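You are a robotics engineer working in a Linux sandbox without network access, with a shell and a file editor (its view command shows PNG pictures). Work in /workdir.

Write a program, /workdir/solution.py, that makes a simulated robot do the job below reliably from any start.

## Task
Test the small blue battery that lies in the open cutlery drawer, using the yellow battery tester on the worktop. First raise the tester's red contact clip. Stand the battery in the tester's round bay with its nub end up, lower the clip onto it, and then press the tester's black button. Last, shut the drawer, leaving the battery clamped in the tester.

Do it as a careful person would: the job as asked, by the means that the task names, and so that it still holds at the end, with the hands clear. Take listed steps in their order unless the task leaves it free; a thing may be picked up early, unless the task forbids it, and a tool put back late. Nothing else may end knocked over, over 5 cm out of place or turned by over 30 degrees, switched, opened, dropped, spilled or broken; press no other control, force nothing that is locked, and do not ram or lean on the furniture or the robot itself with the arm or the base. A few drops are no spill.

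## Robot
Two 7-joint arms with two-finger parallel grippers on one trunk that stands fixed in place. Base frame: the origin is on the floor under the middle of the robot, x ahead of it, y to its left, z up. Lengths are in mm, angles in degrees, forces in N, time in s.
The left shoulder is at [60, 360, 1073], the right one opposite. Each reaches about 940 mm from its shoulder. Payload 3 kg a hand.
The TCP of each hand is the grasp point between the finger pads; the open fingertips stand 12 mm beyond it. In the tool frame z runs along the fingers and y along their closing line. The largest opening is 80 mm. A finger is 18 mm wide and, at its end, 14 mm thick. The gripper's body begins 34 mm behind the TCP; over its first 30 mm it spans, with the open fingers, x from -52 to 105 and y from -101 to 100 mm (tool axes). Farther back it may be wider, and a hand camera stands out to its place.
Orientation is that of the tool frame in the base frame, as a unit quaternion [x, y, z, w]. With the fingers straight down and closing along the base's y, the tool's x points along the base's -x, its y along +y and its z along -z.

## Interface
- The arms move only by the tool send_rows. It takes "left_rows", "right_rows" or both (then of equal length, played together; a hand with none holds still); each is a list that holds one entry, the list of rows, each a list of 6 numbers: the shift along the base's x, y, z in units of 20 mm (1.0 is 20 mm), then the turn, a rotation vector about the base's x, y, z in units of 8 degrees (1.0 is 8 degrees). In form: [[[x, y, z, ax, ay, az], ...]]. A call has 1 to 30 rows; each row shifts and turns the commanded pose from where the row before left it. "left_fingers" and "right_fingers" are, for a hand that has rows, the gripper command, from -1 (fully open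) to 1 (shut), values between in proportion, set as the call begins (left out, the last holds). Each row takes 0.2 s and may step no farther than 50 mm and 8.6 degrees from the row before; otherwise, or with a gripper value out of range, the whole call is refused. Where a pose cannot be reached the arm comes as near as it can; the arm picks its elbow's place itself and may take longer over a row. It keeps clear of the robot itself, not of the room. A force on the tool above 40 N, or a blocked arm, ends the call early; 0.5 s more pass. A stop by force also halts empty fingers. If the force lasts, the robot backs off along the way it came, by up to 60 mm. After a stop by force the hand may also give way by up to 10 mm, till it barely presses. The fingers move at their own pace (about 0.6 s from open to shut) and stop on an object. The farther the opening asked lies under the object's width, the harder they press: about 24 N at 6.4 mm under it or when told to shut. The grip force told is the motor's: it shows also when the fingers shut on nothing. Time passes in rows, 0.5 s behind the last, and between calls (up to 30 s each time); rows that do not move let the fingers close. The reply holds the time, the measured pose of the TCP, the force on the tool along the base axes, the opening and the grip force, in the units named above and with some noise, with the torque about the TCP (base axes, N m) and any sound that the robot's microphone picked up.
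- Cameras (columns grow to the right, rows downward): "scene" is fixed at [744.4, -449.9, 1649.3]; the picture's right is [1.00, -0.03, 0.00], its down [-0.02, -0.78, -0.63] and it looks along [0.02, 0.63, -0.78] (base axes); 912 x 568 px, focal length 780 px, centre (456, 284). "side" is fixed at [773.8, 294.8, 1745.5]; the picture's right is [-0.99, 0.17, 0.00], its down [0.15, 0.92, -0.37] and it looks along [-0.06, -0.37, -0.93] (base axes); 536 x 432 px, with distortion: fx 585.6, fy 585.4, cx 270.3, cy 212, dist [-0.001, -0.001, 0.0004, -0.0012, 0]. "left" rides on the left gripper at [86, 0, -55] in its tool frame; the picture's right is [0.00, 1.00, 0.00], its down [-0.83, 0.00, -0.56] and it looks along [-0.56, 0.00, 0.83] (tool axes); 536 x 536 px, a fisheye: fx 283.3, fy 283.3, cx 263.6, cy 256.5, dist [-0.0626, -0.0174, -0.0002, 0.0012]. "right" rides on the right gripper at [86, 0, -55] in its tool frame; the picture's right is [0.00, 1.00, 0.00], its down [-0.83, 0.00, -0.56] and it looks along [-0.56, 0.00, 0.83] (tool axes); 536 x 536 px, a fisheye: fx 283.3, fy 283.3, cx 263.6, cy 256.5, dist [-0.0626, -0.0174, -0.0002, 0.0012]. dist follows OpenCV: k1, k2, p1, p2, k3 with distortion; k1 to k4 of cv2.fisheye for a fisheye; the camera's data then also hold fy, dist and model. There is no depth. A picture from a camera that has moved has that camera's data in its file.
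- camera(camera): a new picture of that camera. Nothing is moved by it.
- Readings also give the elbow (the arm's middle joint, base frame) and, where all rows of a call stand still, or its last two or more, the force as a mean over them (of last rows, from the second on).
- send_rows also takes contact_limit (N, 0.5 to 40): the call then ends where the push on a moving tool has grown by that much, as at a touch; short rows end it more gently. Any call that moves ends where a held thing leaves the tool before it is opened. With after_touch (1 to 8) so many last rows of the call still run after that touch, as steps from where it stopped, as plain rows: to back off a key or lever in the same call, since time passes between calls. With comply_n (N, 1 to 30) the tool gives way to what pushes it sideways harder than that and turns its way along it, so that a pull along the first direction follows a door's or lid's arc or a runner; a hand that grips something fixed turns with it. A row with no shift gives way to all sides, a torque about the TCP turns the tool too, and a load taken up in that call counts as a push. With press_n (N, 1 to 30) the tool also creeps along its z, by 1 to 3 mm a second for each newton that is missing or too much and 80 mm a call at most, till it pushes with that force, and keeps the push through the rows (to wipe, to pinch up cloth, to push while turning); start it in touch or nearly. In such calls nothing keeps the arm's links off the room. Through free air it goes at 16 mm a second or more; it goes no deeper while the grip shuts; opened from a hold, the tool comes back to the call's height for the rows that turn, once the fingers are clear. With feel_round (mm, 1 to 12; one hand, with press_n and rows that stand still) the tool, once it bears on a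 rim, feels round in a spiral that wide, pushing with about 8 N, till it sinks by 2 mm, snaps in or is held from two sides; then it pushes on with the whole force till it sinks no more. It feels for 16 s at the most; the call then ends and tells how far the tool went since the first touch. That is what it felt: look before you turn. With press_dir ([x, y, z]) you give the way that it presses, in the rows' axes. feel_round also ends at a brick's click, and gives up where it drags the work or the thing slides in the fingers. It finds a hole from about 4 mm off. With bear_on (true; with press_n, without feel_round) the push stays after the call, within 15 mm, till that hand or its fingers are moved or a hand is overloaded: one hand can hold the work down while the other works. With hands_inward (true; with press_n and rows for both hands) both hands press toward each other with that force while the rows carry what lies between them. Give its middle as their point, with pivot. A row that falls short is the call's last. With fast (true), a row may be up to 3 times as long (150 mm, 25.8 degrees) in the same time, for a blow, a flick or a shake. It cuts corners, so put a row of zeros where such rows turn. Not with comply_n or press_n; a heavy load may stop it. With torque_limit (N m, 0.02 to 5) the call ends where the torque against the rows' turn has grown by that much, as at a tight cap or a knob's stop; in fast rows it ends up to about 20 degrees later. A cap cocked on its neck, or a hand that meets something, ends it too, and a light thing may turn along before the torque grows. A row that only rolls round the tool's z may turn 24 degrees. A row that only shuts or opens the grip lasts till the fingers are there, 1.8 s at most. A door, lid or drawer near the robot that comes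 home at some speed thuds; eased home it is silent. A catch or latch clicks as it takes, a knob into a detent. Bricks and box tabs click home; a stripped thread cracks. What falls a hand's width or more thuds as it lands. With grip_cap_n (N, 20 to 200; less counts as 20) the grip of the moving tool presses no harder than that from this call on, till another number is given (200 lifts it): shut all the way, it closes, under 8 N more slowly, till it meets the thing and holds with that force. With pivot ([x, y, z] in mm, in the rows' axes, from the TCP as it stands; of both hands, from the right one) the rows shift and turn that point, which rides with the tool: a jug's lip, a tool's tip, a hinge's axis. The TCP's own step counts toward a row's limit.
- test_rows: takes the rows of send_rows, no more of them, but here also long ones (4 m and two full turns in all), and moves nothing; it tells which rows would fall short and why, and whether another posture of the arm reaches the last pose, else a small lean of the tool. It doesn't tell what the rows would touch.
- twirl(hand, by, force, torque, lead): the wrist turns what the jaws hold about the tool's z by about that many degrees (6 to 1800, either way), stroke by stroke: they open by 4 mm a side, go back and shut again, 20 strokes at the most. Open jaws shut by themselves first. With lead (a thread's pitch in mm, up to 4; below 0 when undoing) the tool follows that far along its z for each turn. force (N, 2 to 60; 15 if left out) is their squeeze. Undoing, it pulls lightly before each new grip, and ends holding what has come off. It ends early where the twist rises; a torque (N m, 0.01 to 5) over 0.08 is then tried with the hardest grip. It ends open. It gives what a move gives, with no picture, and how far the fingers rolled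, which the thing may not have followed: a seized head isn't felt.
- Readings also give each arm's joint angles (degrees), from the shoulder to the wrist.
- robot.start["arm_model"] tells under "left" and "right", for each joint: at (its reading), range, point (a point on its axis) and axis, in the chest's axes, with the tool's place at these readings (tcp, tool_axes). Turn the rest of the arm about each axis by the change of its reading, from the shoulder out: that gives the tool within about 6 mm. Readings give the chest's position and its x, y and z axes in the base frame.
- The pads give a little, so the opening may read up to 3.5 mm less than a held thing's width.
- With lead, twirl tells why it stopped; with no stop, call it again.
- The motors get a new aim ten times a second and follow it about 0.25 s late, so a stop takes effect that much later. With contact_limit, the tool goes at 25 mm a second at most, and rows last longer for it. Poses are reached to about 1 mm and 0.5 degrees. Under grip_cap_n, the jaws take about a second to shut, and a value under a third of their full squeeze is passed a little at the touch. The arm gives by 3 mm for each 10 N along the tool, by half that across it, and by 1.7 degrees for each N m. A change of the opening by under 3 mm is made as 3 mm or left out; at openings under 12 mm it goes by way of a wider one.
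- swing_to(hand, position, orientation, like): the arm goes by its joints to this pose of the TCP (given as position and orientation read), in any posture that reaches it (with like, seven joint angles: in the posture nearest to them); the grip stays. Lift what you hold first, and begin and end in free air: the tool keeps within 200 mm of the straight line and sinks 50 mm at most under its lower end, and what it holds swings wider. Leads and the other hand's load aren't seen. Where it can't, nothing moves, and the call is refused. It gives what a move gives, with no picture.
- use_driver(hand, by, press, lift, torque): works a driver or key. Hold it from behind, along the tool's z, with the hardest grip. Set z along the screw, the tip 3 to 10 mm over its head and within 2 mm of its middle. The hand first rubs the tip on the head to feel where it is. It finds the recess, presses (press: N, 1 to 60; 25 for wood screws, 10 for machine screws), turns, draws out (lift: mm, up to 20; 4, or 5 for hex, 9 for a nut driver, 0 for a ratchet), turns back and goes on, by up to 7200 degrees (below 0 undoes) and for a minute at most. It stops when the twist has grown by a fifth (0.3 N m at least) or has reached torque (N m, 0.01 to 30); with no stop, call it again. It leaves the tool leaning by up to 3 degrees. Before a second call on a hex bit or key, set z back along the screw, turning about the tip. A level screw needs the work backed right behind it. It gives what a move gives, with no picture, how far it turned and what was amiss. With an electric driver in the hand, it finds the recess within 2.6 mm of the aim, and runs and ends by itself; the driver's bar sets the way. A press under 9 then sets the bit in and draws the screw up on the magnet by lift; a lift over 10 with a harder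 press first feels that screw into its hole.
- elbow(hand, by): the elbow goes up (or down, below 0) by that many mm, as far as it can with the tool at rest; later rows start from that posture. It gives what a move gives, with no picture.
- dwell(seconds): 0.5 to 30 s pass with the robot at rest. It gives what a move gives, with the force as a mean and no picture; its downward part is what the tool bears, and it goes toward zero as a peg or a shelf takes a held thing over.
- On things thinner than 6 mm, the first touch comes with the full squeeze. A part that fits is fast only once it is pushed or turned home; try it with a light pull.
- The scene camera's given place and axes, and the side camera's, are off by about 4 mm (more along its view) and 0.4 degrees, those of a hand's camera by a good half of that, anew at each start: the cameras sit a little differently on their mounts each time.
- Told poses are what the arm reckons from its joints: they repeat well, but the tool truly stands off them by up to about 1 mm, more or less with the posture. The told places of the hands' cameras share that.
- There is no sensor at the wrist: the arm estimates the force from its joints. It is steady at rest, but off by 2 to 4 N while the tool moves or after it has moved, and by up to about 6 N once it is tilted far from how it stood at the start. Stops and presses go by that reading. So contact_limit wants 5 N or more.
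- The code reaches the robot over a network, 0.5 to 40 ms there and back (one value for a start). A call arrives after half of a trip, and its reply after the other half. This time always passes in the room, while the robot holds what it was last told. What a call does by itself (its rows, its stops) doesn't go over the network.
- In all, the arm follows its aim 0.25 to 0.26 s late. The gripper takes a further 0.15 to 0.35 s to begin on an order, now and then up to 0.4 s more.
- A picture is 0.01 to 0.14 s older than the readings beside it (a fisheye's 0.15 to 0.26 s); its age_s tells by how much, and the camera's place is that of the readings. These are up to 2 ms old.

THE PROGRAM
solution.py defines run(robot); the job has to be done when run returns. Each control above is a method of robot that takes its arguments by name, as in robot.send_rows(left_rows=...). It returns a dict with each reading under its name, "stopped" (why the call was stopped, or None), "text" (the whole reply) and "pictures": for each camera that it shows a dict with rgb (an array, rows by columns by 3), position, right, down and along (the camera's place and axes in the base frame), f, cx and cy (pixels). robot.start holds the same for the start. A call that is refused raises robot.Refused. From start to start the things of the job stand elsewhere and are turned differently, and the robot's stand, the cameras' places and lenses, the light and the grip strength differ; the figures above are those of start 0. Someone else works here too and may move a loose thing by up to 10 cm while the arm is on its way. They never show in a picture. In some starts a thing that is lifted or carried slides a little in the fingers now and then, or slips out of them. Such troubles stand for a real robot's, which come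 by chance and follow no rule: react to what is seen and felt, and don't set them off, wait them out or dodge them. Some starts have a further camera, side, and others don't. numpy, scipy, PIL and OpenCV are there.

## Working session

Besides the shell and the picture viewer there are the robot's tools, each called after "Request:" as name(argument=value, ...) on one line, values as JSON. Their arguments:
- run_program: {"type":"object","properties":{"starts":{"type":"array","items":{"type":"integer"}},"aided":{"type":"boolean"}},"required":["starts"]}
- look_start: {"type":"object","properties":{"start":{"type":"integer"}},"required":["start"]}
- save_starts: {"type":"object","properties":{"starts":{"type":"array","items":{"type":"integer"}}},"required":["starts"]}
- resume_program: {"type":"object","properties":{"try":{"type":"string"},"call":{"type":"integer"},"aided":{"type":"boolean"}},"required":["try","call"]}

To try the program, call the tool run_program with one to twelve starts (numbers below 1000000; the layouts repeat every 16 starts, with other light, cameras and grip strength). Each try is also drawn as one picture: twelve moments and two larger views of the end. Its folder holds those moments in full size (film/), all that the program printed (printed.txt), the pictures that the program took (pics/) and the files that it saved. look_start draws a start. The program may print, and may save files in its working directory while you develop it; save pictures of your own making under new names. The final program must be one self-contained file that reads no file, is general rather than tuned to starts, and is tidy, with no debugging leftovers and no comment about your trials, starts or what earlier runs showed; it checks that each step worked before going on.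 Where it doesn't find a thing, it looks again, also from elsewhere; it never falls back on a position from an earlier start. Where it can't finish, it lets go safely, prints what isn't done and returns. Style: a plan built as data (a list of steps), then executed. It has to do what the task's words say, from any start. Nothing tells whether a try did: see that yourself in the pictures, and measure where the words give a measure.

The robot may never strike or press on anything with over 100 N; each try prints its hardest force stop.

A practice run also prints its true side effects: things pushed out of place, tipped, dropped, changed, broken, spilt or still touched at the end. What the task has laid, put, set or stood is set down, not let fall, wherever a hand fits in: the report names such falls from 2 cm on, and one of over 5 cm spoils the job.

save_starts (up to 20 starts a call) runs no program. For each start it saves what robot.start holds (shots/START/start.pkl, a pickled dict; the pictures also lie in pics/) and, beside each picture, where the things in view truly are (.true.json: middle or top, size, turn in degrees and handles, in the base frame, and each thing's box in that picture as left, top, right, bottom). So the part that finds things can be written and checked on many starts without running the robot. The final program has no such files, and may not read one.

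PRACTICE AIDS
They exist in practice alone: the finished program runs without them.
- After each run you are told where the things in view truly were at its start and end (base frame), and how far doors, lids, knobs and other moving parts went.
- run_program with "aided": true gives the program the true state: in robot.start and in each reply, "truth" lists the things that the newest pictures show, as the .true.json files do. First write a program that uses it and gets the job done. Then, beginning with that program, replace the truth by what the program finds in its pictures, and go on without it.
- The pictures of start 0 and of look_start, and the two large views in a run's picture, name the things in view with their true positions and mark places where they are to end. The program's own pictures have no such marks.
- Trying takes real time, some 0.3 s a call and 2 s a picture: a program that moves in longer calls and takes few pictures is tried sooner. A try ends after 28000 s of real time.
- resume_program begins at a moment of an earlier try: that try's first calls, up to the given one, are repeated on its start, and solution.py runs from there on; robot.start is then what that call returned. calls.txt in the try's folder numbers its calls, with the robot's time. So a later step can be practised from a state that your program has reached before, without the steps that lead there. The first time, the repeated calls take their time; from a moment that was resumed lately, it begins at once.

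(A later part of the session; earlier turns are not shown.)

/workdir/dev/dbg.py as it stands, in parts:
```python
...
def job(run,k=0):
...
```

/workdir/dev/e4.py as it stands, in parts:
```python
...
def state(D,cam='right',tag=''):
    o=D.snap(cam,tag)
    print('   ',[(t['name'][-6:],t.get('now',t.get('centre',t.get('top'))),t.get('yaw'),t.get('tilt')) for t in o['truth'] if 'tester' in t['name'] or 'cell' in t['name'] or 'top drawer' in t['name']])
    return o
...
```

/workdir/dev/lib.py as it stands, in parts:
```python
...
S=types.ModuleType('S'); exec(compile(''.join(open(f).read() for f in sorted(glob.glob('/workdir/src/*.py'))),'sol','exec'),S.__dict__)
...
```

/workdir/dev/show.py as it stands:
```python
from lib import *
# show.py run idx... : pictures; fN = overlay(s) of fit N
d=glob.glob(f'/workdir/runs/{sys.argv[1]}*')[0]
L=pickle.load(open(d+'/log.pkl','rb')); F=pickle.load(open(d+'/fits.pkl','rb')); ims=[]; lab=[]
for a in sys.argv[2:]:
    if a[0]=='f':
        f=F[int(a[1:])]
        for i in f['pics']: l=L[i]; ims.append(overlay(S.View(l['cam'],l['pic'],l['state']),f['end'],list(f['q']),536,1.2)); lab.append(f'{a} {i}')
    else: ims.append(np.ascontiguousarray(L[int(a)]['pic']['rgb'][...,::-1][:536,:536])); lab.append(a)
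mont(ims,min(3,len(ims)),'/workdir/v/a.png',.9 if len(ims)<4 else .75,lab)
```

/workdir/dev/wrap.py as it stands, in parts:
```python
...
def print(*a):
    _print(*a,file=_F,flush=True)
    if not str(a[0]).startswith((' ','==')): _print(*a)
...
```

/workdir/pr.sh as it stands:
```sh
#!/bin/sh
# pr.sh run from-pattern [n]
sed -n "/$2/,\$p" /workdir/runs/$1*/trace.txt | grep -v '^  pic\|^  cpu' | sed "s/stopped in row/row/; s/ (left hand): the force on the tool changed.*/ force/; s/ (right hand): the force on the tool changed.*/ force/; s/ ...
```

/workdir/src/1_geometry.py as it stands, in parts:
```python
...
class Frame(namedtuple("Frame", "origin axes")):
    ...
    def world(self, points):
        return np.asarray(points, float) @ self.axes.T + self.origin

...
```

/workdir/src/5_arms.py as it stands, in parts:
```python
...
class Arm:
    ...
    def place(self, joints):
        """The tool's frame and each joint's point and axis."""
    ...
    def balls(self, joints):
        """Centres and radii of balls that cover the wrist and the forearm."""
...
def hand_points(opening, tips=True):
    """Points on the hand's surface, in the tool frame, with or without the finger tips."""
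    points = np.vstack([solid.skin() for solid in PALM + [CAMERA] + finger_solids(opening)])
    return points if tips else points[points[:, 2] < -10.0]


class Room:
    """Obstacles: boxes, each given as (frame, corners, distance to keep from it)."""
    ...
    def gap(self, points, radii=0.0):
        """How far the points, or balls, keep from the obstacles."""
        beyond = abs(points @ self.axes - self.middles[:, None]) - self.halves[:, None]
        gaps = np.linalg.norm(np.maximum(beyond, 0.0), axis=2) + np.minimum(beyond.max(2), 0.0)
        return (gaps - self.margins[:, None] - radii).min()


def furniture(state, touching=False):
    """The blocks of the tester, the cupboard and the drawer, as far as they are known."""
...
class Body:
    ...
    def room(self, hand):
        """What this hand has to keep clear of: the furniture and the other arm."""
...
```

```bash
cd /workdir && ./pr.sh 013_start17 '== 9' 30 | cut -c1-170; grep drawer runs/013_start17/trace.txt | head -2; echo; ./pr.sh 013_start18 '== 7' 24 | cut -c1-250; echo; ./pr.sh 013_start23 '== 2' 48 | cut -c1-170
```

```text
== 9 shut the drawer (call 103)
 c104 t180.5 l n21 p[439.7 -41.4 991.5] h0 l-30 F[1.2, 0.1, -0.9] w0.0 J[24 1 26 135 -47 32 87] 
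 c105 t182.1 l n5 p[439.5 -41.2 846.5] h1 l-30 F[0.5, -1.4, -1.0] w0.0 J[26 22 21 130 -80 29 117] 
 c106 t188.6 l n30 p[699.7 -40.6 838.7] h0 l-66 F[-4.5, -3.2, -1.5] w0.0 J[88 84 -70 102 -19 -12 102] 
 c107 t192.7 l n17 {cl 12.0} p[755.9 -37.1 836.2] h1 l-68 F[0.0, -0.4, -0.3] w0.0 J[79 88 -70 90 -17 -8 101] 
 c108 t194.6 l n7 p[695.7 -38.5 836.3] h1 l-68 F[1.2, -1.0, -0.9] w0.0 J[90 88 -71 103 -14 -12 102] 
Could not shut the drawer: the check afterwards failed.
== 9 shut the drawer (call 108)
 c109 t195.8 l n2 p[730.4 -38.9 836.2] h1 l-68 F[0.0, -0.4, -1.8] w0.0 J[84 88 -70 96 -15 -11 100] 
 c110 t197.7 l n7 {cl 12.0} p[754.7 -39.1 836.9] h1 l-68 F[-1.6, -0.7, -0.9] w0.0 J[79 88 -70 90 -15 -9 99] 
 c111 t199.6 l n7 p[693.4 -39.2 837.1] h0 l-68 F[0.1, -1.0, -0.9] w0.0 J[90 88 -71 104 -12 -12 100] 
Could not shut the drawer: the check afterwards failed.
== 9 shut the drawer (call 111)
 c112 t200.6 l n2 p[729.3 -39.9 836.5] h0 l-68 F[-0.2, -1.9, -0.1] w0.0 J[84 88 -70 96 -12 -11 98] 
 c113 t202.7 l n8 {cl 12.0} p[756.6 -38.6 836.6] h1 l-68 F[-1.5, -2.4, -0.8] w0.0 J[79 88 -69 90 -13 -9 96] 
 c114 t204.6 l n7 p[696.3 -39.1 837. ] h1 l-68 F[0.3, -0.7, -0.8] w0.0 J[90 88 -70 103 -10 -12 98] 
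Could not shut the drawer: the check afterwards failed.
 c115 t209.1 l n15 p[560.4 299.6 1179.5] h-0 l-0 F[0.0, -1.4, -1.0] w0.0 J[59 -16 -46 114 -12 77 16] 
Not done: shut the drawer; take the hands away.
== 0 find the tester and the drawer (call 0)
  drawer (array([478. , -41.1, 910.5,   0.5]), np.float64(255.0), np.float32(0.31254005)) [-0.  -0.1  0.5  0.5]

== 7 lower the clip (call 80)
 c81 t126.8 l n7 p[678.3 89.5 1179.8] h-60 l-0 F[-0.2, 3.1, -0.4] w26.3 J[22 22 2 72 -1 86 -36] 
 c82 t129.9 l n9 p[561.2 299.6 1179.9] h0 l0 F[1.5, 0.9, -2.2] w26.3 J[13 -10 -6 114 -1 76 8] 
 c83 t131.6 r n4 p[732.3 -5.3 1066. ] h30 l-50 F[-3.3, 0.3, -4.0] w0.0 J[5 27 20 104 -44 1 33] 
 fit 20 [22] tester [705. 45.5 910.5 29.9] clip 100 [err [0. 1.5 0.5 -0.1] clip 100.0] {'tester': 0.68, 'clip': 0.89}
 c86 t134.3 r n5 p[733.6 -1.9 1022.2] h30 l-50 F[-2.7, -0.5, -4.0] w0.0 J[14 30 9 103 -48 -4 39] 
 c87 t139.3 r n22 {cl 10.0} p[706.2 43.5 1015. ] h30 l-50 F[-0.4, -0.8, -2.6] w0.0 J[29 30 -3 103 -50 -5 49] 
 c88 t141.8 r n12 {cl 6.0} p[705.9 45.4 1009.9] h30 l-50 F[-2.8, -0.8, -2.1] w0.0 J[29 31 -3 103 -50 -5 49] STOP row 10 force
 c89 t143.0 r n3 p[705.6 44.2 1034.8] h30 l-50 F[-1.1, -1.2, -2.8] w0.0 J[24 28 3 104 -48 -2 45] 
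 c90 t144.5 r n4 p[606.8 -11.5 1031.9] h30 l-48 F[-3.1, -0.9, -1.8] w0.0 J[56 14 -34 126 -58 -12 59] 
 fit 21 [23] tester [706.5 45.2 910.5 29.4] clip 95 [err [1.5 1.2 0.5 -0.6] clip 2.2] {'tester': 0.75, 'clip': 0.47}
 fit 22 [23] tester [706.1 44.9 910.5 29.4] clip 95 [err [1.1 0.9 0.5 -0.6] clip 2.2] cell [706.4 45. 966. ] nub -142 rise 87 [err [2.4 2. 1. ]] foot [1.6 0.1 30.5] {'tester': 0.76, 'clip': 0.47, 'cell': 0.58, 
Could not lower the clip: the check afterwards failed.
== 7 lower the clip (call 92)
 c93 t147.3 r n4 p[733.4 -3.2 1065.7] h30 l-49 F[-3.6, -1.4, -2.2] w0.0 J[6 27 20 104 -41 2 30] 
 fit 23 [24] tester [704.8 44.6 910.5 30. ] clip 91 [err [-0.2 0.6 0.5 0. ] clip 2.2] {'tester': 0.6}
 fit 24 [24] tester [704.9 44.8 910.5 30. ] clip 2 [err [-0.1 0.8 0.5 0. ] clip 2.2] {'tester': 0.61, 'clip': 0.91}
 c96 t150.1 r n5 p[733.4 -2.9 1021.3] h30 l-50 F[-2.0, 0.6, -3.0] w0.0 J[15 30 8 104 -45 -5 37] 
 c97 t155.0 r n22 {cl 10.0} p[706.7 43.1 1015.1] h30 l-50 F[-2.8, -1.5, -2.4] w0.0 J[29 30 -3 104 -47 -5 45] 
 c98 t157.9 r n12 {cl 6.0} p[706.3 44. 1009.9] h30 l-50 F[-3.2, -1.5, -2.5] w0.0 J[30 31 -5 104 -47 -7 46] STOP row 12 force
 c99 t159.0 r n3 p[706. 44.1 1034.3] h30 l-50 F[-2.7, 0.4, -4.5] w0.0 J[25 28 2 104 -46 -2 42] 
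 c100 t160.5 r n4 p[606.1 -12.9 1032.2] h30 l-48 F[-2.8, 0.1, -3.4] w0.0 J[56 14 -34 127 -53 -12 54] 
 fit 25 [25] tester [706.6 45. 910.5 29.6] clip -0 [err [1.6 1. 0.5 -0.4] clip 2.2] {'tester': 0.82, 'clip': 0.81}
 fit 26 [25] tester [706.3 44.8 910.5 29.6] clip -0 [err [1.3 0.8 0.5 -0.4] clip 2.2] cell [706. 45.2 966. ] nub -134 rise 86 [err [1. 1.2 1. ]] foot [1.8 1.1 30.5] {'tester': 0.81, 'clip': 0.75, 'cell': 0.93, 

== 2 find the battery (call 25)
 c26 t38.1 l n20 p[509.2 26.7 990.5] h-0 l-3 F[-2.0, 1.2, 0.4] w0.0 J[48 6 -12 124 -1 47 37] 
 c27 t40.5 l n6 {f-1.0} p[509.3 26.7 990.5] h-0 l-3 F[-2.6, 0.6, 1.0] w80.0 J[48 6 -12 124 -1 47 37] 
 c30 t43.1 l n5 p[506.2 -115.1 989.6] h0 l-3 F[-1.2, 0.9, 0.5] w80.0 J[56 22 -9 102 1 54 47] 
 fit 8 [9, 10] cell [683.8 -68.8 785.7] nub -152 rise 3 [err [-3.2 -0.8 0.7]] {'cell': 1.0, 'band': 0.96}
 fit 9 [9, 10] cell [685.2 -68.8 784.6] nub -150 rise 0 [err [-1.8 -0.8 -0.4]] {'cell': 0.92, 'band': 0.98}
== 5 take the battery by its nub end (call 32)
 c33 t46.7 l n6 {f0.35} p[506.5 -114.8 989.9] h0 l-3 F[-0.8, 1.5, 0.5] w25.6 J[55 22 -9 102 2 55 46] 
 c34 t52.0 l n23 p[645.3 -91.3 824.4] h-150 l45 F[-2.4, 0.4, -0.8] w25.6 J[50 50 -7 85 -56 48 -64] 
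 fit 10 [11] cell [686.2 -68.9 784.6] nub -150 rise 0 [err [-0.8 -0.9 -0.4]] {'cell': 1.0, 'band': 0.94}
 c37 t55.4 l n9 {cl 7.0} p[672.5 -76.7 798.9] h-150 l45 F[-3.3, 0.5, 0.1] w25.6 J[49 55 -10 81 -55 45 -65] 
 c38 t58.6 l n13 {cl 6.0} p[679.4 -77.3 798.1] h-150 l46 F[-0.7, 1.9, -1.0] w25.6 J[49 56 -10 79 -55 44 -65] STOP row 13 (left hand): the arm was blocked (forearm on some
 c39 t59.3 l n1 p[678.1 -77.3 797.6] h-150 l45 F[-1.7, 0.8, -1.0] w25.6 J[49 56 -10 79 -54 46 -66] ['the left forearm leant on something, up to 9 N', 'hardest press of ba
 c40 t60.4 l n3 p[657.8 -85. 815.4] h-150 l45 F[-2.2, 1.0, -0.7] w25.6 J[50 52 -9 83 -55 46 -64] ['hardest press of base, trunk or arm so far: 43 N', 'stops so far: 1']
Could not take the battery by its nub end: the fingers did not get hold of the battery.
== 2 find the battery (call 40)
 c41 t65.8 l n23 p[508.2 25.3 990.8] h0 l-3 F[-1.1, 0.9, 0.1] w25.6 J[45 6 -8 124 -2 47 38] ['hardest press of base, trunk or arm so far: 43 N', 'stops so far: 1']
 c42 t68.5 l n6 {f-1.0} p[508.1 25.3 990.9] h-0 l-3 F[-1.9, 1.6, -1.3] w80.0 J[45 6 -8 124 -2 47 38] ['hardest press of base, trunk or arm so far: 43 N', 'stops so far: 1
 c45 t71.1 l n4 p[507.4 -114.3 989.5] h-0 l-3 F[-0.3, 0.1, -0.6] w80.0 J[52 21 -5 103 -1 54 47] ['hardest press of base, trunk or arm so far: 43 N', 'stops so far: 1']
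 fit 11 [12, 13] cell [690. -68.1 784.5] nub -152 rise 3 [err [-2. -1.1 -0.5]] {'cell': 1.0, 'band': 0.94}
 fit 12 [12, 13] cell [690.2 -67.9 784.6] nub -150 rise 0 [err [-1.8 -0.9 -0.4]] {'cell': 1.0, 'band': 0.93}
== 5 take the battery by its nub end (call 47)
 c48 t75.2 l n6 {f0.35} p[507.5 -114.1 989.5] h-0 l-3 F[-0.9, 0.0, 0.0] w26.2 J[52 21 -5 102 0 55 47] ['hardest press of base, trunk or arm so far: 43 N', 'stops so far: 
 c49 t80.8 l n25 p[647.9 -84. 824.4] h-162 l45 F[-2.2, 1.7, -1.0] w26.2 J[48 47 -7 91 -65 37 -66] ['hardest press of base, trunk or arm so far: 43 N', 'stops so far: 1']
 fit 13 [14] cell [691. -67.9 784.6] nub -150 rise 0 [err [-1. -0.9 -0.4]] {'cell': 1.0, 'band': 0.94}
 c52 t84.2 l n9 {cl 7.0} p[677.3 -75. 800. ] h-163 l45 F[-3.0, 1.0, 0.3] w26.2 J[45 53 -8 86 -65 35 -67] ['hardest press of base, trunk or arm so far: 43 N', 'stops so fa
 c53 t87.0 l n14 {cl 6.0} p[682.5 -76.5 799.2] h-163 l45 F[-1.3, -0.3, 1.1] w26.2 J[45 54 -8 84 -66 34 -66] STOP row 12 (left hand): the arm was blocked (forearm on somet
 c54 t87.7 l n1 p[682.5 -76.4 799.2] h-162 l45 F[-1.0, 0.2, -0.2] w26.2 J[45 54 -8 84 -66 35 -67] ['the left forearm leant on something, up to 8 N', 'hardest press of bas
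 c55 t88.8 l n3 p[660.8 -80.9 815.8] h-163 l45 F[-1.4, 0.8, 0.5] w26.2 J[47 49 -8 89 -66 36 -66] ['hardest press of base, trunk or arm so far: 43 N', 'stops so far: 2']
Could not take the battery by its nub end: the fingers did not get hold of the battery.
== 2 find the battery (call 55)
 c56 t94.6 l n25 p[509.1 26.9 990.9] h-0 l-3 F[-0.5, 1.1, 1.0] w26.2 J[41 6 -4 124 -2 47 38] ['hardest press of base, trunk or arm so far: 43 N', 'stops so far: 2']
 c57 t96.9 l n6 {f-1.0} p[508.6 26.9 990.7] h-0 l-3 F[-0.4, 0.1, -0.1] w80.0 J[41 6 -4 124 -2 47 38] ['hardest press of base, trunk or arm so far: 43 N', 'stops so far: 2
 c60 t99.5 l n5 p[506.7 -114.7 989.7] h0 l-3 F[-0.2, 0.2, 0.3] w80.0 J[46 22 1 102 -3 55 49] ['hardest press of base, trunk or arm so far: 43 N', 'stops so far: 2']
 fit 14 [15, 16] cell [693.3 -68. 785.8] nub -152 rise 3 [err [-3.7 -1. 0.8]] {'cell': 1.0, 'band': 0.92}
 fit 15 [15, 16] cell [694.7 -68. 784.6] nub -150 rise 0 [err [-2.3 -1. -0.4]] {'cell': 0.96, 'band': 0.92}
== 5 take the battery by its nub end (call 62)
 c63 t103.2 l n6 {f0.35} p[506.8 -114.6 989.7] h0 l-3 F[-0.8, 1.0, 0.2] w25.8 J[46 21 1 102 -3 55 49] ['hardest press of base, trunk or arm so far: 43 N', 'stops so far: 
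 c64 t108.3 l n23 p[653.9 -91.4 823.6] h-151 l45 F[-1.5, 1.4, 0.1] w25.8 J[46 52 -2 83 -60 50 -64] ['hardest press of base, trunk or arm so far: 43 N', 'stops so far: 2']
 fit 16 [17] cell [696. -67.8 784.6] nub -150 rise 0 [err [-1. -0.8 -0.4]] {'cell': 1.0, 'band': 0.92}
 c67 t111.7 l n9 {cl 7.0} p[682.7 -74.4 799.4] h-151 l45 F[-3.4, 0.8, -0.5] w25.8 J[44 56 -3 79 -60 47 -65] ['hardest press of base, trunk or arm so far: 43 N', 'stops so
 c68 t115.1 l n14 {cl 6.0} p[686.8 -77.4 796.7] h-151 l45 F[-0.8, 1.1, -0.8] w25.8 J[44 57 -3 77 -60 47 -64] STOP row 14 (left hand): the arm was blocked (forearm on some
 c69 t115.8 l n1 p[686.8 -77.5 796.3] h-151 l45 F[-2.4, 2.2, 0.0] w25.8 J[44 57 -3 76 -60 48 -66] ['the left forearm leant on something, up to 9 N', 'hardest press of bas
 c70 t118.0 l n6 {f1.0} p[686.8 -77.7 797.3] h-150 l45 F[-2.5, 0.7, 2.6] w12.9 J[44 57 -3 77 -60 48 -66] ['hardest press of base, trunk or arm so far: 43 N', 'stops so fa
 c71 t119.2 l n3 p[668. -83.7 815.4] h-151 l45 F[-1.7, 2.4, -1.4] w12.9 J[45 53 -3 81 -60 49 -64] ['hardest press of base, trunk or arm so far: 43 N', 'stops so far: 3']
== 6 stand the battery in the bay (call 71)
 c72 t122.5 l n10 p[629.4 26.9 1015.5] h-150 l-0 F[-1.6, -0.1, 0.5] w12.9 J[11 24 22 96 -10 62 -114] ['hardest press of base, trunk or arm so far: 43 N', 'stops so far: 3
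 c73 t125.7 l n13 p[630.1 27.1 1014.9] h-60 l-0 F[-1.2, 1.0, -0.8] w12.7 J[21 22 10 97 -4 61 -27] ['hardest press of base, trunk or arm so far: 43 N', 'stops so far: 3']
```

```bash
cd /workdir && ./pr.sh 013_start21 '== 2' 200 | grep -v "l n6 {f.*w[267]" | sed 's/F\[[^]]*\]//; s/; the commanded.*//' | cut -c1-150
```

```text
== 2 find the battery (call 25)
 c26 t39.5 l n20 p[505.5 76.5 990.7] h0 l-3  w0.0 J[44 1 -12 130 -2 46 34] 
 c27 t41.9 l n6 {f-1.0} p[505.4 76.6 990.5] h0 l-3  w80.0 J[44 1 -12 130 -2 46 34] 
 c30 t44.5 l n5 p[506.1 -64.8 989.6] h0 l-3  w80.0 J[53 16 -9 111 0 52 44] 
 fit 8 [9, 10] cell [637.5 21.2 783.9] nub -9 rise -3 [err [0.5 -0.8 -1.1]] {'cell': 0.95, 'band': 1.0}
 fit 9 [9, 10] cell [637.6 21.2 784.2] nub -9 rise 0 [err [0.6 -0.8 -0.8]] {'cell': 0.96, 'band': 0.91}
== 4 lay the battery handy (call 32)
 c34 t51.3 l n7 p[637.4 21. 834.3] h-9 l0  w25.6 J[37 39 -7 99 6 43 17] 
 fit 10 [11] cell [637.9 22. 784.2] nub -9 rise 0 [err [0.9 0. -0.8]] {'cell': 0.91, 'band': 1.0}
 c37 t54.5 l n8 {cl 7.0} p[638.5 22.3 795.1] h-9 l0  w25.6 J[36 43 -6 98 7 39 17] 
 c38 t56.8 l n13 {cl 6.0} p[638.1 22.4 790.7] h-9 l0  w25.6 J[36 44 -6 98 7 39 17] STOP row 9 force
 c39 t57.5 l n1 p[638.1 22.3 790.7] h-9 l0  w25.6 J[36 44 -6 98 7 39 17] 
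 c40 t59.7 l n6 {f1.0} p[638.2 22.5 791.8] h-9 l-0  w13.1 J[36 44 -6 98 7 39 17] 
 c41 t60.8 l n3 p[638.1 21.5 819. ] h-9 l0  w13.1 J[36 40 -7 98 6 41 17] 
 c42 t64.3 l n14 p[626. -24.3 813.1] h85 l-0  w13.1 J[54 46 -23 94 23 45 106] 
 c43 t68.5 l n20 {cl 6.0} p[624.7 -24.6 792. ] h85 l-0  w13.1 J[53 48 -22 94 24 43 106] STOP row 18 force
 c45 t71.8 l n4 p[624. -23.4 829.5] h85 l0  w26.2 J[54 44 -23 95 22 46 106] 
== 5 take the battery by its nub end (call 45)
 c46 t73.9 l n7 p[629.1 21.6 825.1] h85 l45  w26.2 J[19 39 5 105 68 43 53] 
 fit 11 [12] cell [624.6 -24.8 784.2] nub 86 rise 0 [err [0.6 0.2 -0.8]] {'cell': 1.0, 'band': 0.94}
 c49 t77.3 l n9 {cl 7.0} p[626.5 -9.8 798.9] h85 l45  w26.2 J[21 43 6 101 69 40 53] 
 c50 t80.0 l n14 {cl 6.0} p[626.7 -9.7 793.5] h85 l45  w26.2 J[21 44 7 101 69 40 53] STOP row 11 force
 c51 t80.7 l n1 p[626.6 -9.9 793.5] h85 l45  w26.2 J[21 44 7 101 69 40 53] 
 c52 t82.8 l n6 {f1.0} p[626.5 -10. 794.2] h85 l45  w13.1 J[21 44 7 101 69 40 53] 
 c53 t83.9 l n3 p[626.6 7.5 814.9] h85 l45  w13.1 J[20 40 6 104 68 42 54] 
== 6 stand the battery in the bay (call 53)
 c54 t86.3 l n8 p[627. 7.8 1015. ] h85 l45  w14.1 J[21 19 3 107 56 52 73] 
 c55 t86.9 l n25 p[631.1 8. 1015.7] h82 l43  w0.0 J[21 21 3 105 53 54 73] STOP row 1 (left hand): the held thing left the tool
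Could not stand the battery in the bay: the left hand was stopped: row 1 (left hand): the held thing left the tool
== 2 find the battery (call 55)
 c56 t90.4 l n14 p[506.9 74.8 989. ] h-0 l-3  w0.0 J[29 2 4 130 -2 46 34] 
 c57 t92.7 l n6 {f-1.0} p[506.7 74.8 989.1] h-0 l-3  w80.0 J[29 2 4 130 -2 46 34] 
 c60 t95.2 l n4 p[505.1 -64.6 989.4] h0 l-3  w80.0 J[36 15 8 111 -6 52 48] 
 fit 12 [13, 14] cell [745.2 -121.5 783.5] nub -53 rise -4 [err [1.2 -1.5 -1.5]] {'cell': 0.98, 'band': 1.0}
 fit 13 [13, 14] cell [744.7 -121.7 784.2] nub -55 rise 0 [err [0.7 -1.7 -0.8]] {'cell': 0.97, 'band': 0.91}
== 3 bring the battery out from under the worktop (call 62)
 c63 t99.9 l n6 {f1.0} p[505.4 -64.1 989.4] h0 l-3  w0.0 J[36 15 9 112 -6 51 48] 
 c64 t101.2 l n4 p[530.4 5.8 890.8] h-0 l0  w0.0 J[30 21 7 119 -4 40 39] 
 c65 t102.7 l n5 p[530.8 5.9 847.8] h-0 l0  w0.0 J[31 26 6 119 -5 35 40] 
 c66 t109.3 l n30 {cl 13.0} p[442.9 6.1 847.6] h0 l-0  w0.0 J[35 18 8 133 -5 29 47] 
 c67 t110.4 l n9 {cl 13.0} p[442.9 6. 847.6] h0 l0  w0.0 J[34 18 8 133 -5 29 46] STOP row 3 force
 c68 t111.3 l n2 p[456.8 5.7 847.1] h-0 l0  w0.0 J[34 19 8 131 -5 31 45] 
 c69 t113.2 l n7 p[458.8 5.4 916. ] h0 l-0  w0.0 J[33 11 9 130 -2 39 44] 
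 c70 t114.4 l n3 p[469.5 76.8 989. ] h-0 l-3  w0.0 J[29 -3 6 136 -1 45 36] 
 c74 t119.3 l n5 p[469.7 -64.7 989.4] h0 l-3  w79.7 J[35 12 12 117 -6 50 51] 
 fit 14 [15, 16] cell [667.3 -121.1 784.2] nub -53 rise -4 [err [0.3 -1.1 -0.8]] {'cell': 0.95, 'band': 1.0}
 fit 15 [15, 16] cell [667.4 -121.3 784.2] nub -55 rise 0 [err [0.4 -1.3 -0.8]] {'cell': 0.96, 'band': 1.0}
== 4 lay the battery handy (call 76)
 c78 t128.5 l n20 p[650.1 -93.3 823.9] h125 l45  w25.9 J[10 57 42 92 71 -13 72] 
 fit 16 [17] cell [667.6 -119. 784.2] nub -55 rise 0 [err [0.6 1. -0.8]] {'cell': 0.99, 'band': 1.0}
 c81 t131.7 l n8 {cl 7.0} p[666.6 -118.2 797.9] h124 l45  w25.9 J[19 60 32 84 70 -7 78] 
 c82 t133.9 l n13 {cl 6.0} p[666.9 -118.1 793.4] h124 l45  w26.2 J[19 61 33 84 70 -8 77] STOP row 9 force
 c83 t134.7 l n1 p[666.9 -118.1 793.4] h124 l45  w26.2 J[19 61 33 84 70 -8 78] 
 c84 t136.6 l n6 {f1.0} p[667.4 -117.2 794.8] h125 l45  w12.5 J[19 60 32 84 70 -7 78] 
 c85 t137.7 l n3 p[657.1 -104.6 814.2] h125 l45  w12.5 J[15 57 37 89 71 -9 75] 
 c86 t142.3 l n8 p[521.8 -64.7 925. ] h125 l45  w12.5 J[-12 45 69 126 58 -29 90] 
 c87 t148.9 l n30 p[522.3 -64.7 926.1] h-81 l45  w12.8 J[28 57 39 62 -47 114 -18] 
 c88 t149.8 l n2 p[522.5 -64.8 924.6] h-95 l45  w12.8 J[26 52 40 73 -53 107 -26] 
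 c89 t151.5 l n6 p[589. -24. 815.1] h-95 l45  w13.1 J[24 64 35 68 -59 99 -28] 
 c90 t155.3 l n20 {cl 6.0} p[589.3 -23.7 795.3] h-95 l45  w13.1 J[25 65 34 66 -60 98 -28] STOP row 17 force
 c92 t158.8 l n4 p[588. -23.8 832.6] h-95 l45  w26.2 J[24 61 35 69 -58 99 -29] 
== 5 take the battery by its nub end (call 92)
 c93 t162.1 l n4 p[523.9 6. 938.4] h-95 l45  w26.2 J[15 41 42 91 -51 100 -25] 
 c94 t167.8 l n26 p[524.2 6.2 938.8] h85 l45  w26.2 J[-10 18 42 128 61 33 63] 
 c95 t169.2 l n4 p[592.3 21.7 824.4] h85 l45  w26.2 J[-6 40 35 114 51 28 59] 
 fit 17 [18] cell [532.6 16.9 784.2] nub 153 rise 0 [err [-0.4 0.9 -0.8]] {'cell': 0.99, 'band': 0.97}
Could not take the battery by its nub end: there is no room to take the battery.
== 2 find the battery (call 97)
 c98 t173.7 l n14 p[470.4 75.7 989.5] h-0 l-3  w26.2 J[8 -4 27 136 0 45 35] 
 c99 t176.2 l n6 {f-1.0} p[470.4 75.7 989.6] h-0 l-3  w80.0 J[8 -4 27 136 0 45 35] 
 c102 t178.6 l n4 p[470. -64.5 989.3] h0 l-3  w80.0 J[16 13 32 117 -12 50 54] 
 fit 18 [19, 20] cell [532. 15.3 784.9] nub 153 rise 2 [err [-1. -0.7 -0.1]] {'cell': 0.97, 'band': 0.98}
 fit 19 [19, 20] cell [532.5 15.3 784.2] nub 152 rise 0 [err [-0.5 -0.7 -0.8]] {'cell': 0.92, 'band': 0.97}
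== 4 lay the battery handy (call 104)
 c106 t189.4 l n30 p[533.5 13.3 833.8] h-208 l-0  w26.2 J[-14 43 52 116 -48 46 -140] 
 fit 20 [21] cell [532.9 16.5 784.2] nub 153 rise 0 [err [-0.1 0.5 -0.8]] {'cell': 0.99, 'band': 1.0}
 c109 t192.6 l n8 {cl 7.0} p[532.6 16.7 795.6] h-208 l-0  w26.2 J[-12 46 48 115 -52 43 -139] 
 c110 t194.7 l n13 {cl 6.0} p[531.9 17. 790.7] h-208 l0  w26.2 J[-11 47 47 115 -53 42 -138] STOP row 8 force
 c111 t195.4 l n1 p[532.1 16.9 791.7] h-208 l0  w26.2 J[-11 47 47 115 -53 42 -138] 
 c112 t197.5 l n6 {f1.0} p[532.1 16.9 791.7] h-208 l0  w12.8 J[-11 47 47 115 -53 42 -138] 
 c113 t198.6 l n3 p[532.7 16. 819. ] h-208 l0  w12.8 J[-13 44 50 116 -50 44 -140] 
 c114 t205.6 l n30 p[571.4 -14. 812.8] h1 l0  w13.1 J[24 37 13 108 -12 37 45] 
 c115 t208.5 l n12 p[589.5 -24.3 812.4] h85 l-0  w13.1 J[43 39 -8 102 8 39 116] 
 c116 t212.5 l n20 {cl 6.0} p[589.2 -25.1 791.6] h85 l0  w13.1 J[51 43 -16 102 18 38 110] STOP row 17 force
 c118 t215.7 l n4 p[588.6 -24.4 829.9] h85 l-0  w26.2 J[52 38 -18 102 16 42 111] 
== 5 take the battery by its nub end (call 118)
 c119 t217.8 l n7 p[592.7 23.1 824.4] h85 l45  w26.2 J[13 35 14 113 68 37 50] 
 fit 21 [22] cell [589.8 -25.3 784.2] nub 86 rise 0 [err [0.8 0.7 -0.8]] {'cell': 1.0, 'band': 0.96}
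 c122 t221.2 l n9 {cl 7.0} p[591.1 -10.6 799. ] h85 l45  w26.2 J[15 40 15 109 69 34 51] 
 c123 t223.8 l n14 {cl 6.0} p[590.7 -11. 793.7] h85 l45  w26.2 J[15 41 15 108 69 34 51] STOP row 10 force
 c124 t224.6 l n1 p[590.7 -10.8 794.8] h85 l45  w26.2 J[15 41 15 108 68 34 51] 
 c125 t226.7 l n6 {f1.0} p[590.9 -10.8 794.2] h85 l45  w12.8 J[15 41 15 108 68 34 51] 
 c126 t227.8 l n3 p[592.7 7. 815.3] h85 l45  w0.0 J[14 37 15 111 68 36 51] STOP row 3 (left hand): the held thing left the tool
Could not take the battery by its nub end: the left hand was stopped: row 3 (left hand): the held thing left the tool
== 2 find the battery (call 126)
 c127 t231.4 l n14 p[468.9 75.7 988.8] h-0 l-3  w0.0 J[29 -3 6 136 -2 44 36] 
 c128 t233.7 l n6 {f-1.0} p[469.1 75.9 988.7] h-0 l-3  w80.0 J[29 -3 6 136 -2 44 36] 
 c131 t236.3 l n5 p[469.5 -64.5 989.5] h-0 l-3  w80.0 J[35 12 12 117 -6 50 50] 
 fit 22 [23, 24] cell [589.6 -16.3 784. ] nub 88 rise 4 [err [-0.4 -1.3 -1. ]] {'cell': 0.9, 'band': 0.93}
 fit 23 [23, 24] cell [589.4 -16.4 784.2] nub 86 rise 0 [err [-0.6 -1.4 -0.8]] {'cell': 0.91, 'band': 0.93}
== 5 take the battery by its nub end (call 133)
 c135 t243.2 l n14 p[593.6 31. 824.9] h85 l45  w25.9 J[9 35 18 114 65 36 52] 
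 fit 24 [25] cell [590.3 -15.1 784.2] nub 86 rise 0 [err [0.3 -0.1 -0.8]] {'cell': 1.0, 'band': 1.0}
 c138 t246.6 l n9 {cl 7.0} p[591.1 -0.7 798.9] h86 l45  w25.9 J[11 40 19 110 67 32 50] 
 c139 t249.2 l n14 {cl 6.0} p[591.3 -0.1 793.3] h86 l45  w26.2 J[11 41 19 110 67 32 50] STOP row 10 force
 c140 t249.9 l n1 p[591.2 -0.3 793.3] h86 l45  w25.9 J[11 41 19 110 67 32 50] 
 c141 t251.8 l n6 {f1.0} p[591.4 -0.2 794.5] h86 l45  w12.8 J[11 41 19 110 67 32 50] 
 c142 t252.9 l n3 p[592.9 17.3 814.5] h85 l45  w14.1 J[10 37 18 112 65 34 52] 
== 6 stand the battery in the bay (call 142)
 c143 t253.8 l n9 p[592.6 17. 819.8] h85 l45  w0.0 J[10 37 18 112 65 35 52] STOP row 1 (left hand): the held thing left the tool
Could not stand the battery in the bay: the left hand was stopped: row 1 (left hand): the held thing left the tool
== 2 find the battery (call 143)
 c144 t257.2 l n14 p[468.9 76.3 988.5] h-0 l-3  w0.0 J[25 -4 10 137 -1 44 36] 
 c148 t262.1 l n5 p[469.8 -65.3 990.1] h-0 l-3  w79.7 J[31 12 16 117 -7 50 51] 
 fit 25 [26, 27] cell [590.5 7.5 784.7] nub 85 rise -0 [err [-0.5 -0.5 -0.3]] {'cell': 0.88, 'band': 0.93}
 fit 26 [26, 27] cell [590.9 7.5 784.2] nub 85 rise 0 [err [-0.1 -0.5 -0.8]] {'cell': 0.89, 'band': 0.94}
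== 5 take the battery by its nub end (call 150)
 c152 t269.3 l n14 p[594.3 54.2 824.9] h85 l45  w25.9 J[4 35 20 115 63 36 51] 
 fit 27 [28] cell [591.7 8.6 784.2] nub 85 rise 0 [err [0.7 0.6 -0.8]] {'cell': 1.0, 'band': 0.96}
 c155 t272.7 l n9 {cl 7.0} p[593.7 22.6 798.3] h85 l45  w25.9 J[6 40 21 111 63 34 51] 
 c156 t274.9 l n13 {cl 6.0} p[593.9 23.3 793.4] h85 l45  w25.9 J[6 41 22 111 64 33 49] STOP row 9 force
 c157 t275.6 l n1 p[594. 23.4 794.5] h85 l45  w25.9 J[6 41 21 111 63 33 50] 
 c158 t277.7 l n6 {f1.0} p[593.9 23.4 794.1] h85 l45  w13.1 J[6 41 21 111 63 33 50] 
 c159 t278.8 l n3 p[594.9 41.4 815. ] h85 l45  w13.1 J[5 37 21 114 63 35 51] 
== 6 stand the battery in the bay (call 159)
 c160 t281.2 l n8 p[594.8 41.5 1015. ] h85 l45  w13.1 J[4 14 19 117 54 50 71] 
 c161 t286.8 l n25 p[830.1 20.5 1015.8] h-60 l-45  w13.1 J[-10 54 46 76 -7 27 -44] 
 fit 28 [29] tester [844.5 -1.9 909.2 30. ] clip 100 [err [0.5 0.1 -0.8 0. ] clip 100.7] {'tester': 0.61}
 fit 29 [29] tester [844.5 -1.9 909.2 30. ] clip 54 [err [0.5 0.1 -0.8 0. ] clip 100.7] {'tester': 0.61}
 fit 30 [29] tester [844.6 -1.9 909.2 30.1] clip 100 [err [0.6 0.1 -0.8 0.1] clip 100.7] cell [834.7 14.1 999.1] nub 130 rise 88 [err [0.7 1.1 0.1]] f
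 c164 t290.8 r n6 {f1.0} p[560. -339.7 1179.9] h-0 l0  w0.0 J[1 -11 2 115 0 76 2] 
 c165 t293.5 r n11 p[744.4 -58.2 1031.3] h30 l-48  w0.0 J[8 26 18 110 0 -3 -10] 
 fit 31 [30] tester [844.6 -1.9 909.2 30.1] clip 100 [err [0.6 0.1 -0.8 0.1] clip 100.7] rm[2. -0.1 -0.8] {'tester': 0.78, 'clip': 0.89}
 c168 t296.3 l n6 p[839.6 4.1 1004. ] h-60 l-43  w13.1 J[-5 57 43 68 -8 31 -43] 
 fit 32 [31, 32] tester [844.7 -1.5 909.2 30.1] clip 101 [err [0.7 0.5 -0.8 0.1] clip 100.7] cell [844.2 -2.1 987.3] nub -71 rise 88 [err [1.2 0.9 -0.
 c172 t298.3 l n1 p[839.1 4.7 1002.4] h-61 l-45  w13.1 J[-7 58 45 70 -8 29 -45] 
 fit 33 [33, 34] tester [844.7 -1.5 909.2 30.1] clip 101 [err [0.7 0.5 -0.8 0.1] clip 100.7] cell [844.1 -1.3 985.7] nub -150 rise 89 [err [1.1 0.7 -0
 c176 t305.2 l n27 {cl 6.0} p[839.5 6. 981.6] h-60 l-45  w13.1 J[-6 59 44 70 -8 28 -45] STOP row 25 force
 c178 t308.9 l n5 p[816.9 44.6 1001.4] h-60 l-45  w26.2 J[-15 52 48 83 -6 25 -47] 
 fit 34 [35, 36] tester [844.6 -1.9 909.2 29.8] clip 101 [err [0.6 0.1 -0.8 -0.2] clip 100.7] cell [844.2 -1.2 964.1] nub 139 rise 90 [err [1.2 0.8 -0
== 7 lower the clip (call 181)
 c182 t313.3 l n2 p[792.7 87.2 1050.9] h-60 l-44  w26.2 J[-25 44 54 92 -3 26 -49] 
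 c183 t314.6 l n4 p[792.5 87.4 1180. ] h-60 l-45  w26.2 J[-26 37 57 82 0 40 -45] 
 c184 t317.3 l n11 p[559.9 299. 1180.9] h-0 l-1  w26.2 J[-44 -16 45 114 12 77 -3] 
 c185 t318.9 r n4 p[872.8 -50.3 1064.7] h30 l-50  w0.0 J[9 45 16 75 -2 12 -12] 
 fit 35 [37] tester [843.6 -2. 909.2 30.1] clip 101 [err [-0.4 -0. -0.8 0.1] clip 100.7] {'tester': 0.69, 'clip': 0.67}
 c188 t321.5 r n5 p[872.6 -49.6 1019.8] h30 l-50  w0.0 J[9 49 17 76 -2 8 -14] 
 c189 t326.4 r n22 {cl 10.0} p[844.7 -3.7 1014. ] h30 l-50  w0.0 J[16 47 12 79 -3 6 -7] 
 c190 t328.9 r n12 {cl 6.0} p[845.4 -3.1 1011. ] h30 l-50  w0.0 J[16 47 11 78 -3 5 -7] STOP row 10 force
 c191 t330.0 r n3 p[845.2 -3.2 1035.3] h30 l-50  w0.0 J[16 45 11 78 -3 7 -7] 
 c192 t331.4 r n4 p[744.1 -59.9 1030.8] h30 l-48  w0.0 J[7 26 18 111 -2 -4 -9] 
 fit 36 [38] tester [845.4 -1.4 909.2 29.3] clip 101 [err [1.4 0.6 -0.8 -0.7] clip 1.9] {'tester': 0.84}
 fit 37 [38] tester [846.3 -1. 909.2 29.4] clip 0 [err [2.3 1. -0.8 -0.6] clip 1.9] {'tester': 0.83, 'clip': 0.69}
 fit 38 [38] tester [845.9 -1.2 909.2 29.3] clip -0 [err [1.9 0.8 -0.8 -0.7] clip 1.9] cell [847.3 -1. 963.7] nub 72 rise 86 [err [3.3 0. -1.3]] foot 
Could not lower the clip: the battery was not seen where it should be.
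== 7 lower the clip (call 194)
 c195 t334.4 r n4 p[873.5 -50.6 1064.8] h30 l-50  w0.0 J[9 45 16 74 -3 13 -12] 
 fit 39 [39] tester [844.1 -1.8 909.2 30.1] clip 2 [err [0.1 0.2 -0.8 0.1] clip 1.9] {'tester': 0.6, 'clip': 0.89}
 c198 t337.0 r n5 p[873.6 -49.8 1020. ] h30 l-50  w0.0 J[9 49 17 75 -3 8 -13] 
 c199 t341.9 r n22 {cl 10.0} p[845.1 -1.9 1014. ] h30 l-50  w0.0 J[16 47 11 78 -4 6 -6] 
 c200 t344.4 r n12 {cl 6.0} p[846. -3.3 1011. ] h30 l-50  w0.0 J[15 47 12 78 -4 5 -7] STOP row 10 force
 c201 t345.5 r n3 p[845.5 -3.1 1035.3] h30 l-50  w0.0 J[16 45 12 78 -4 8 -7] 
 c202 t346.9 r n4 p[745.7 -58.3 1029.7] h30 l-48  w0.0 J[8 26 17 110 -3 -4 -8] 
 fit 40 [40] tester [846.5 -1.3 909.2 29.4] clip 0 [err [2.5 1.7 -0.8 -0.6] clip 2.0] {'tester': 0.8, 'clip': 0.59}
 fit 41 [40] tester [846. -1.6 909.2 29.4] clip -0 [err [2. 1.4 -0.8 -0.6] clip 2.0] cell [846.2 -0.6 964.3] nub -167 rise 88 [err [2.2 1.4 -0.7]] foo
== 8 press the button (call 204)
 c205 t351.1 r n11 p[559.5 -341.2 1180.5] h-0 l-0  w0.0 J[-2 -11 4 115 1 76 2] 
 c206 t353.4 l n6 {f1.0} p[560.9 299.3 1180.2] h-0 l-0  w0.0 J[-43 -16 45 114 11 77 -2] 
 c207 t357.7 l n19 p[815.4 52.5 990.9] h119 l45  w0.0 J[-5 46 33 83 22 25 115] 
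 fit 42 [41] tester [845.1 -2.5 909.2 30.5] clip 1 [err [1.1 0.5 -0.8 0.5] clip 2.0] {'tester': 0.84, 'clip': 0.98}
 needle -42.0 0.0 -0.0
 c210 t360.1 l n4 p[824.1 32.5 961.4] h121 l45  w0.0 J[3 49 25 79 28 24 113] 
 c211 t363.2 l n15 {cl 7.0} p[824. 33.4 954.8] h121 l45  w0.0 J[5 49 23 79 32 24 110] STOP row 13 force
 c212 t363.9 l n1 p[824.1 33.5 954.5] h121 l45  w0.0 J[5 49 23 78 32 24 110] 
 needle -126.0 86.8 2.0
 c215 t365.9 l n2 p[824.1 33.8 963.1] h121 l45  w0.0 J[5 48 23 78 32 25 111] 
 c216 t367.2 l n4 p[813.4 50.3 990. ] h120 l45  w0.0 J[2 43 24 84 33 26 109] 
== 9 shut the drawer (call 216)
 c217 t371.7 l n19 p[560.6 298.8 1179.9] h-0 l-0  w0.0 J[-16 -11 21 114 4 76 3] 
 c218 t374.6 r n8 p[363. -167.7 1180.1] h-0 l-0  w0.0 J[9 -39 18 137 11 81 22] 
 c219 t377.4 r n11 p[367.1 6.3 848.5] h-0 l-15  w0.0 J[3 17 44 142 -58 26 98] 
 c220 t383.9 r n30 p[661.3 5.5 838.4] h0 l-57  w0.0 J[-15 59 57 110 -135 61 119] 
 c221 t386.1 r n8 p[725.5 6. 836. ] h0 l-66  w0.0 J[-13 67 55 99 -147 62 119] 
 c222 t389.6 r n17 {cl 12.0} p[765.6 6.2 834.9] h-0 l-68  w0.0 J[-10 71 54 90 -150 58 117] STOP row 15 force
 c223 t391.5 r n7 p[705. 6.1 834.8] h0 l-68  w0.0 J[-16 69 59 104 -152 68 119] 
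== 10 take the hands away (call 223)
 c224 t394.6 r n15 p[601. -235.4 1079.9] h1 l-21  w0.0 J[-76 52 105 127 -69 66 56] STOP row 12 (right hand): the arm was blocked (forearm on something
Could not take the hands away: the right hand was stopped: row 12 (right hand): the arm was blocked (forearm on something outside)
== 10 take the hands away (call 224)
```

```bash
cd /workdir && grep "fit 38\|fit 41" runs/013_start21/trace.txt | cut -c180-; ls runs/013_start23/film; cd dev; python3 show.py 013_start23 11 17 9; cp ../v/a.png ../v/b.png; python3 show.py 013_start21 f38 f41 38; cat > g3.py <<'E'
from dbg import *
J,f,L=job('013_start23',0)
print(J.state['drawer'],J.state['edge'])
arm=J.arms['left']; j=np.array([49,56,-10,79,-55,44,-65.]); room=S.Room(S.furniture(J.state))
tool,pts,ax=arm.place(j); print(tool.origin,pts)
c,r=arm.balls(j)
for a,b in zip(c,r): print(a,b,round(room.gap(a[None],b)))
print(room.gap(tool.world(S.hand_points(26,False))))
E
python3 g3.py; grep -A3 -m1 "c38 " ../runs/013_start23/trace.txt | cut -c100-
```

```text
tester': 0.83, 'clip': 0.58, 'band': 0.68}
{'tester': 0.83, 'clip': 0.53, 'cell': 0.96, 'band': 0.66}
00_0s.png
01_12s.png
02_22s.png
03_44s.png
04_66s.png
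05_81s.png
06_101s.png
07_115s.png
08_136s.png
09_165s.png
10_186s.png
11_214s.png
[478.52 -43.14 909.55  -0.5 ] 280.0
[681.63 -82.54 804.54] [[  59.87  359.89 1072.9 ]
 [  59.87  359.89 1072.9 ]
 [ 231.7   162.08 1249.59]
 [ 272.3   137.21 1182.23]
 [ 533.95  -68.26  973.53]
 [ 533.95  -68.26  973.53]
 [ 618.28 -115.68  874.45]]
[533.95 -68.26 973.53] 62.0 48
[ 481.62  -27.17 1015.27] 62.0 84
[ 429.29   13.93 1057.01] 62.0 132
[ 376.96   55.02 1098.75] 62.0 189
[ 324.63   96.12 1140.49] 62.0 250
[ 272.3   137.21 1182.23] 62.0 313
[ 575.21  -70.66 1009.82] 55.0 105
[ 522.88  -29.57 1051.56] 55.0 129
[ 602.41 -124.03  891.88] 50.0 50
[ 577.06 -137.31  919.83] 50.0 43
[ 551.71 -150.58  947.77] 50.0 45
[ 526.36 -163.86  975.72] 50.0 60
[562.46 -71.64 899.14] 33.0 36
[ 625.89 -185.06  902.78] 33.0 39
20.712722263194337
[ 49  56 -10  79 -55  44 -65] STOP stopped in row 13 (left hand): the arm was blocked (forearm on something outside); the com ['the left forearm leant on something, up to 43 N', 'hardest press of base, trunk or arm so far: 43 N', 'stops so far: 1']
6 -66]  ['the left forearm leant on something, up to 9 N', 'hardest press of base, trunk or arm so far: 43 N', 'stops so far: 1']
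6 -64]  ['hardest press of base, trunk or arm so far: 43 N', 'stops so far: 1']
```

View /workdir/runs/013_start23/film.png

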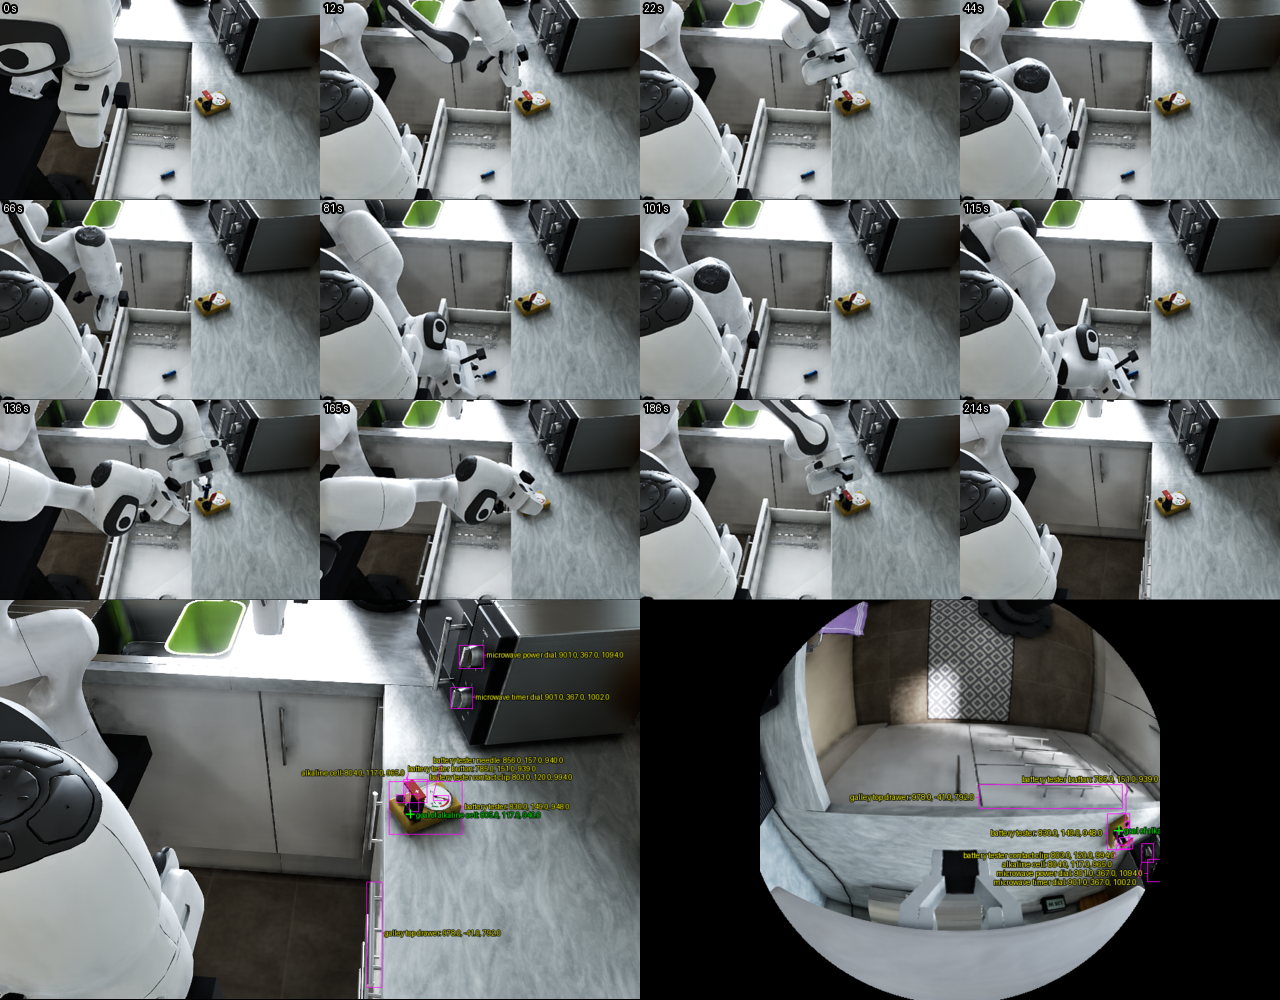

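View /workdir/v/a.png

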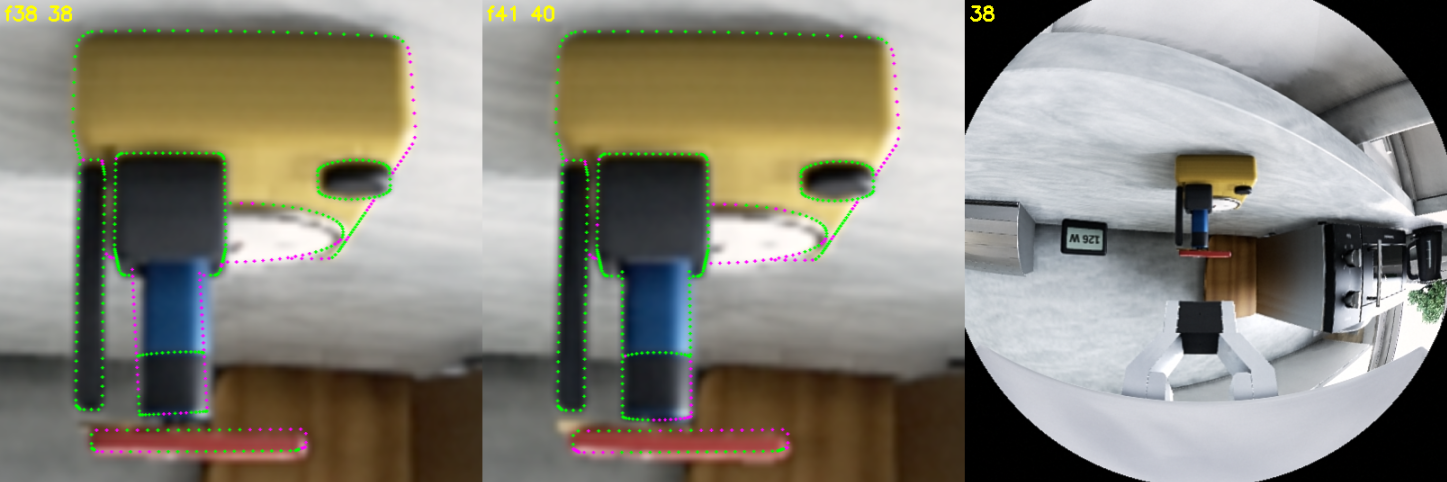

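```bash
cd /workdir && python3 - <<'E'
import cv2,numpy as np
a=cv2.imread('runs/013_start23/film/07_115s.png'); b=cv2.imread('runs/013_start23/film/05_81s.png'); print(a.shape)
cv2.imwrite('v/a.png',np.hstack([cv2.resize(x[150:,100:560],None,fx=1.5,fy=1.5) for x in (a,b)]))
E
```

```text
(400, 640, 3)
```

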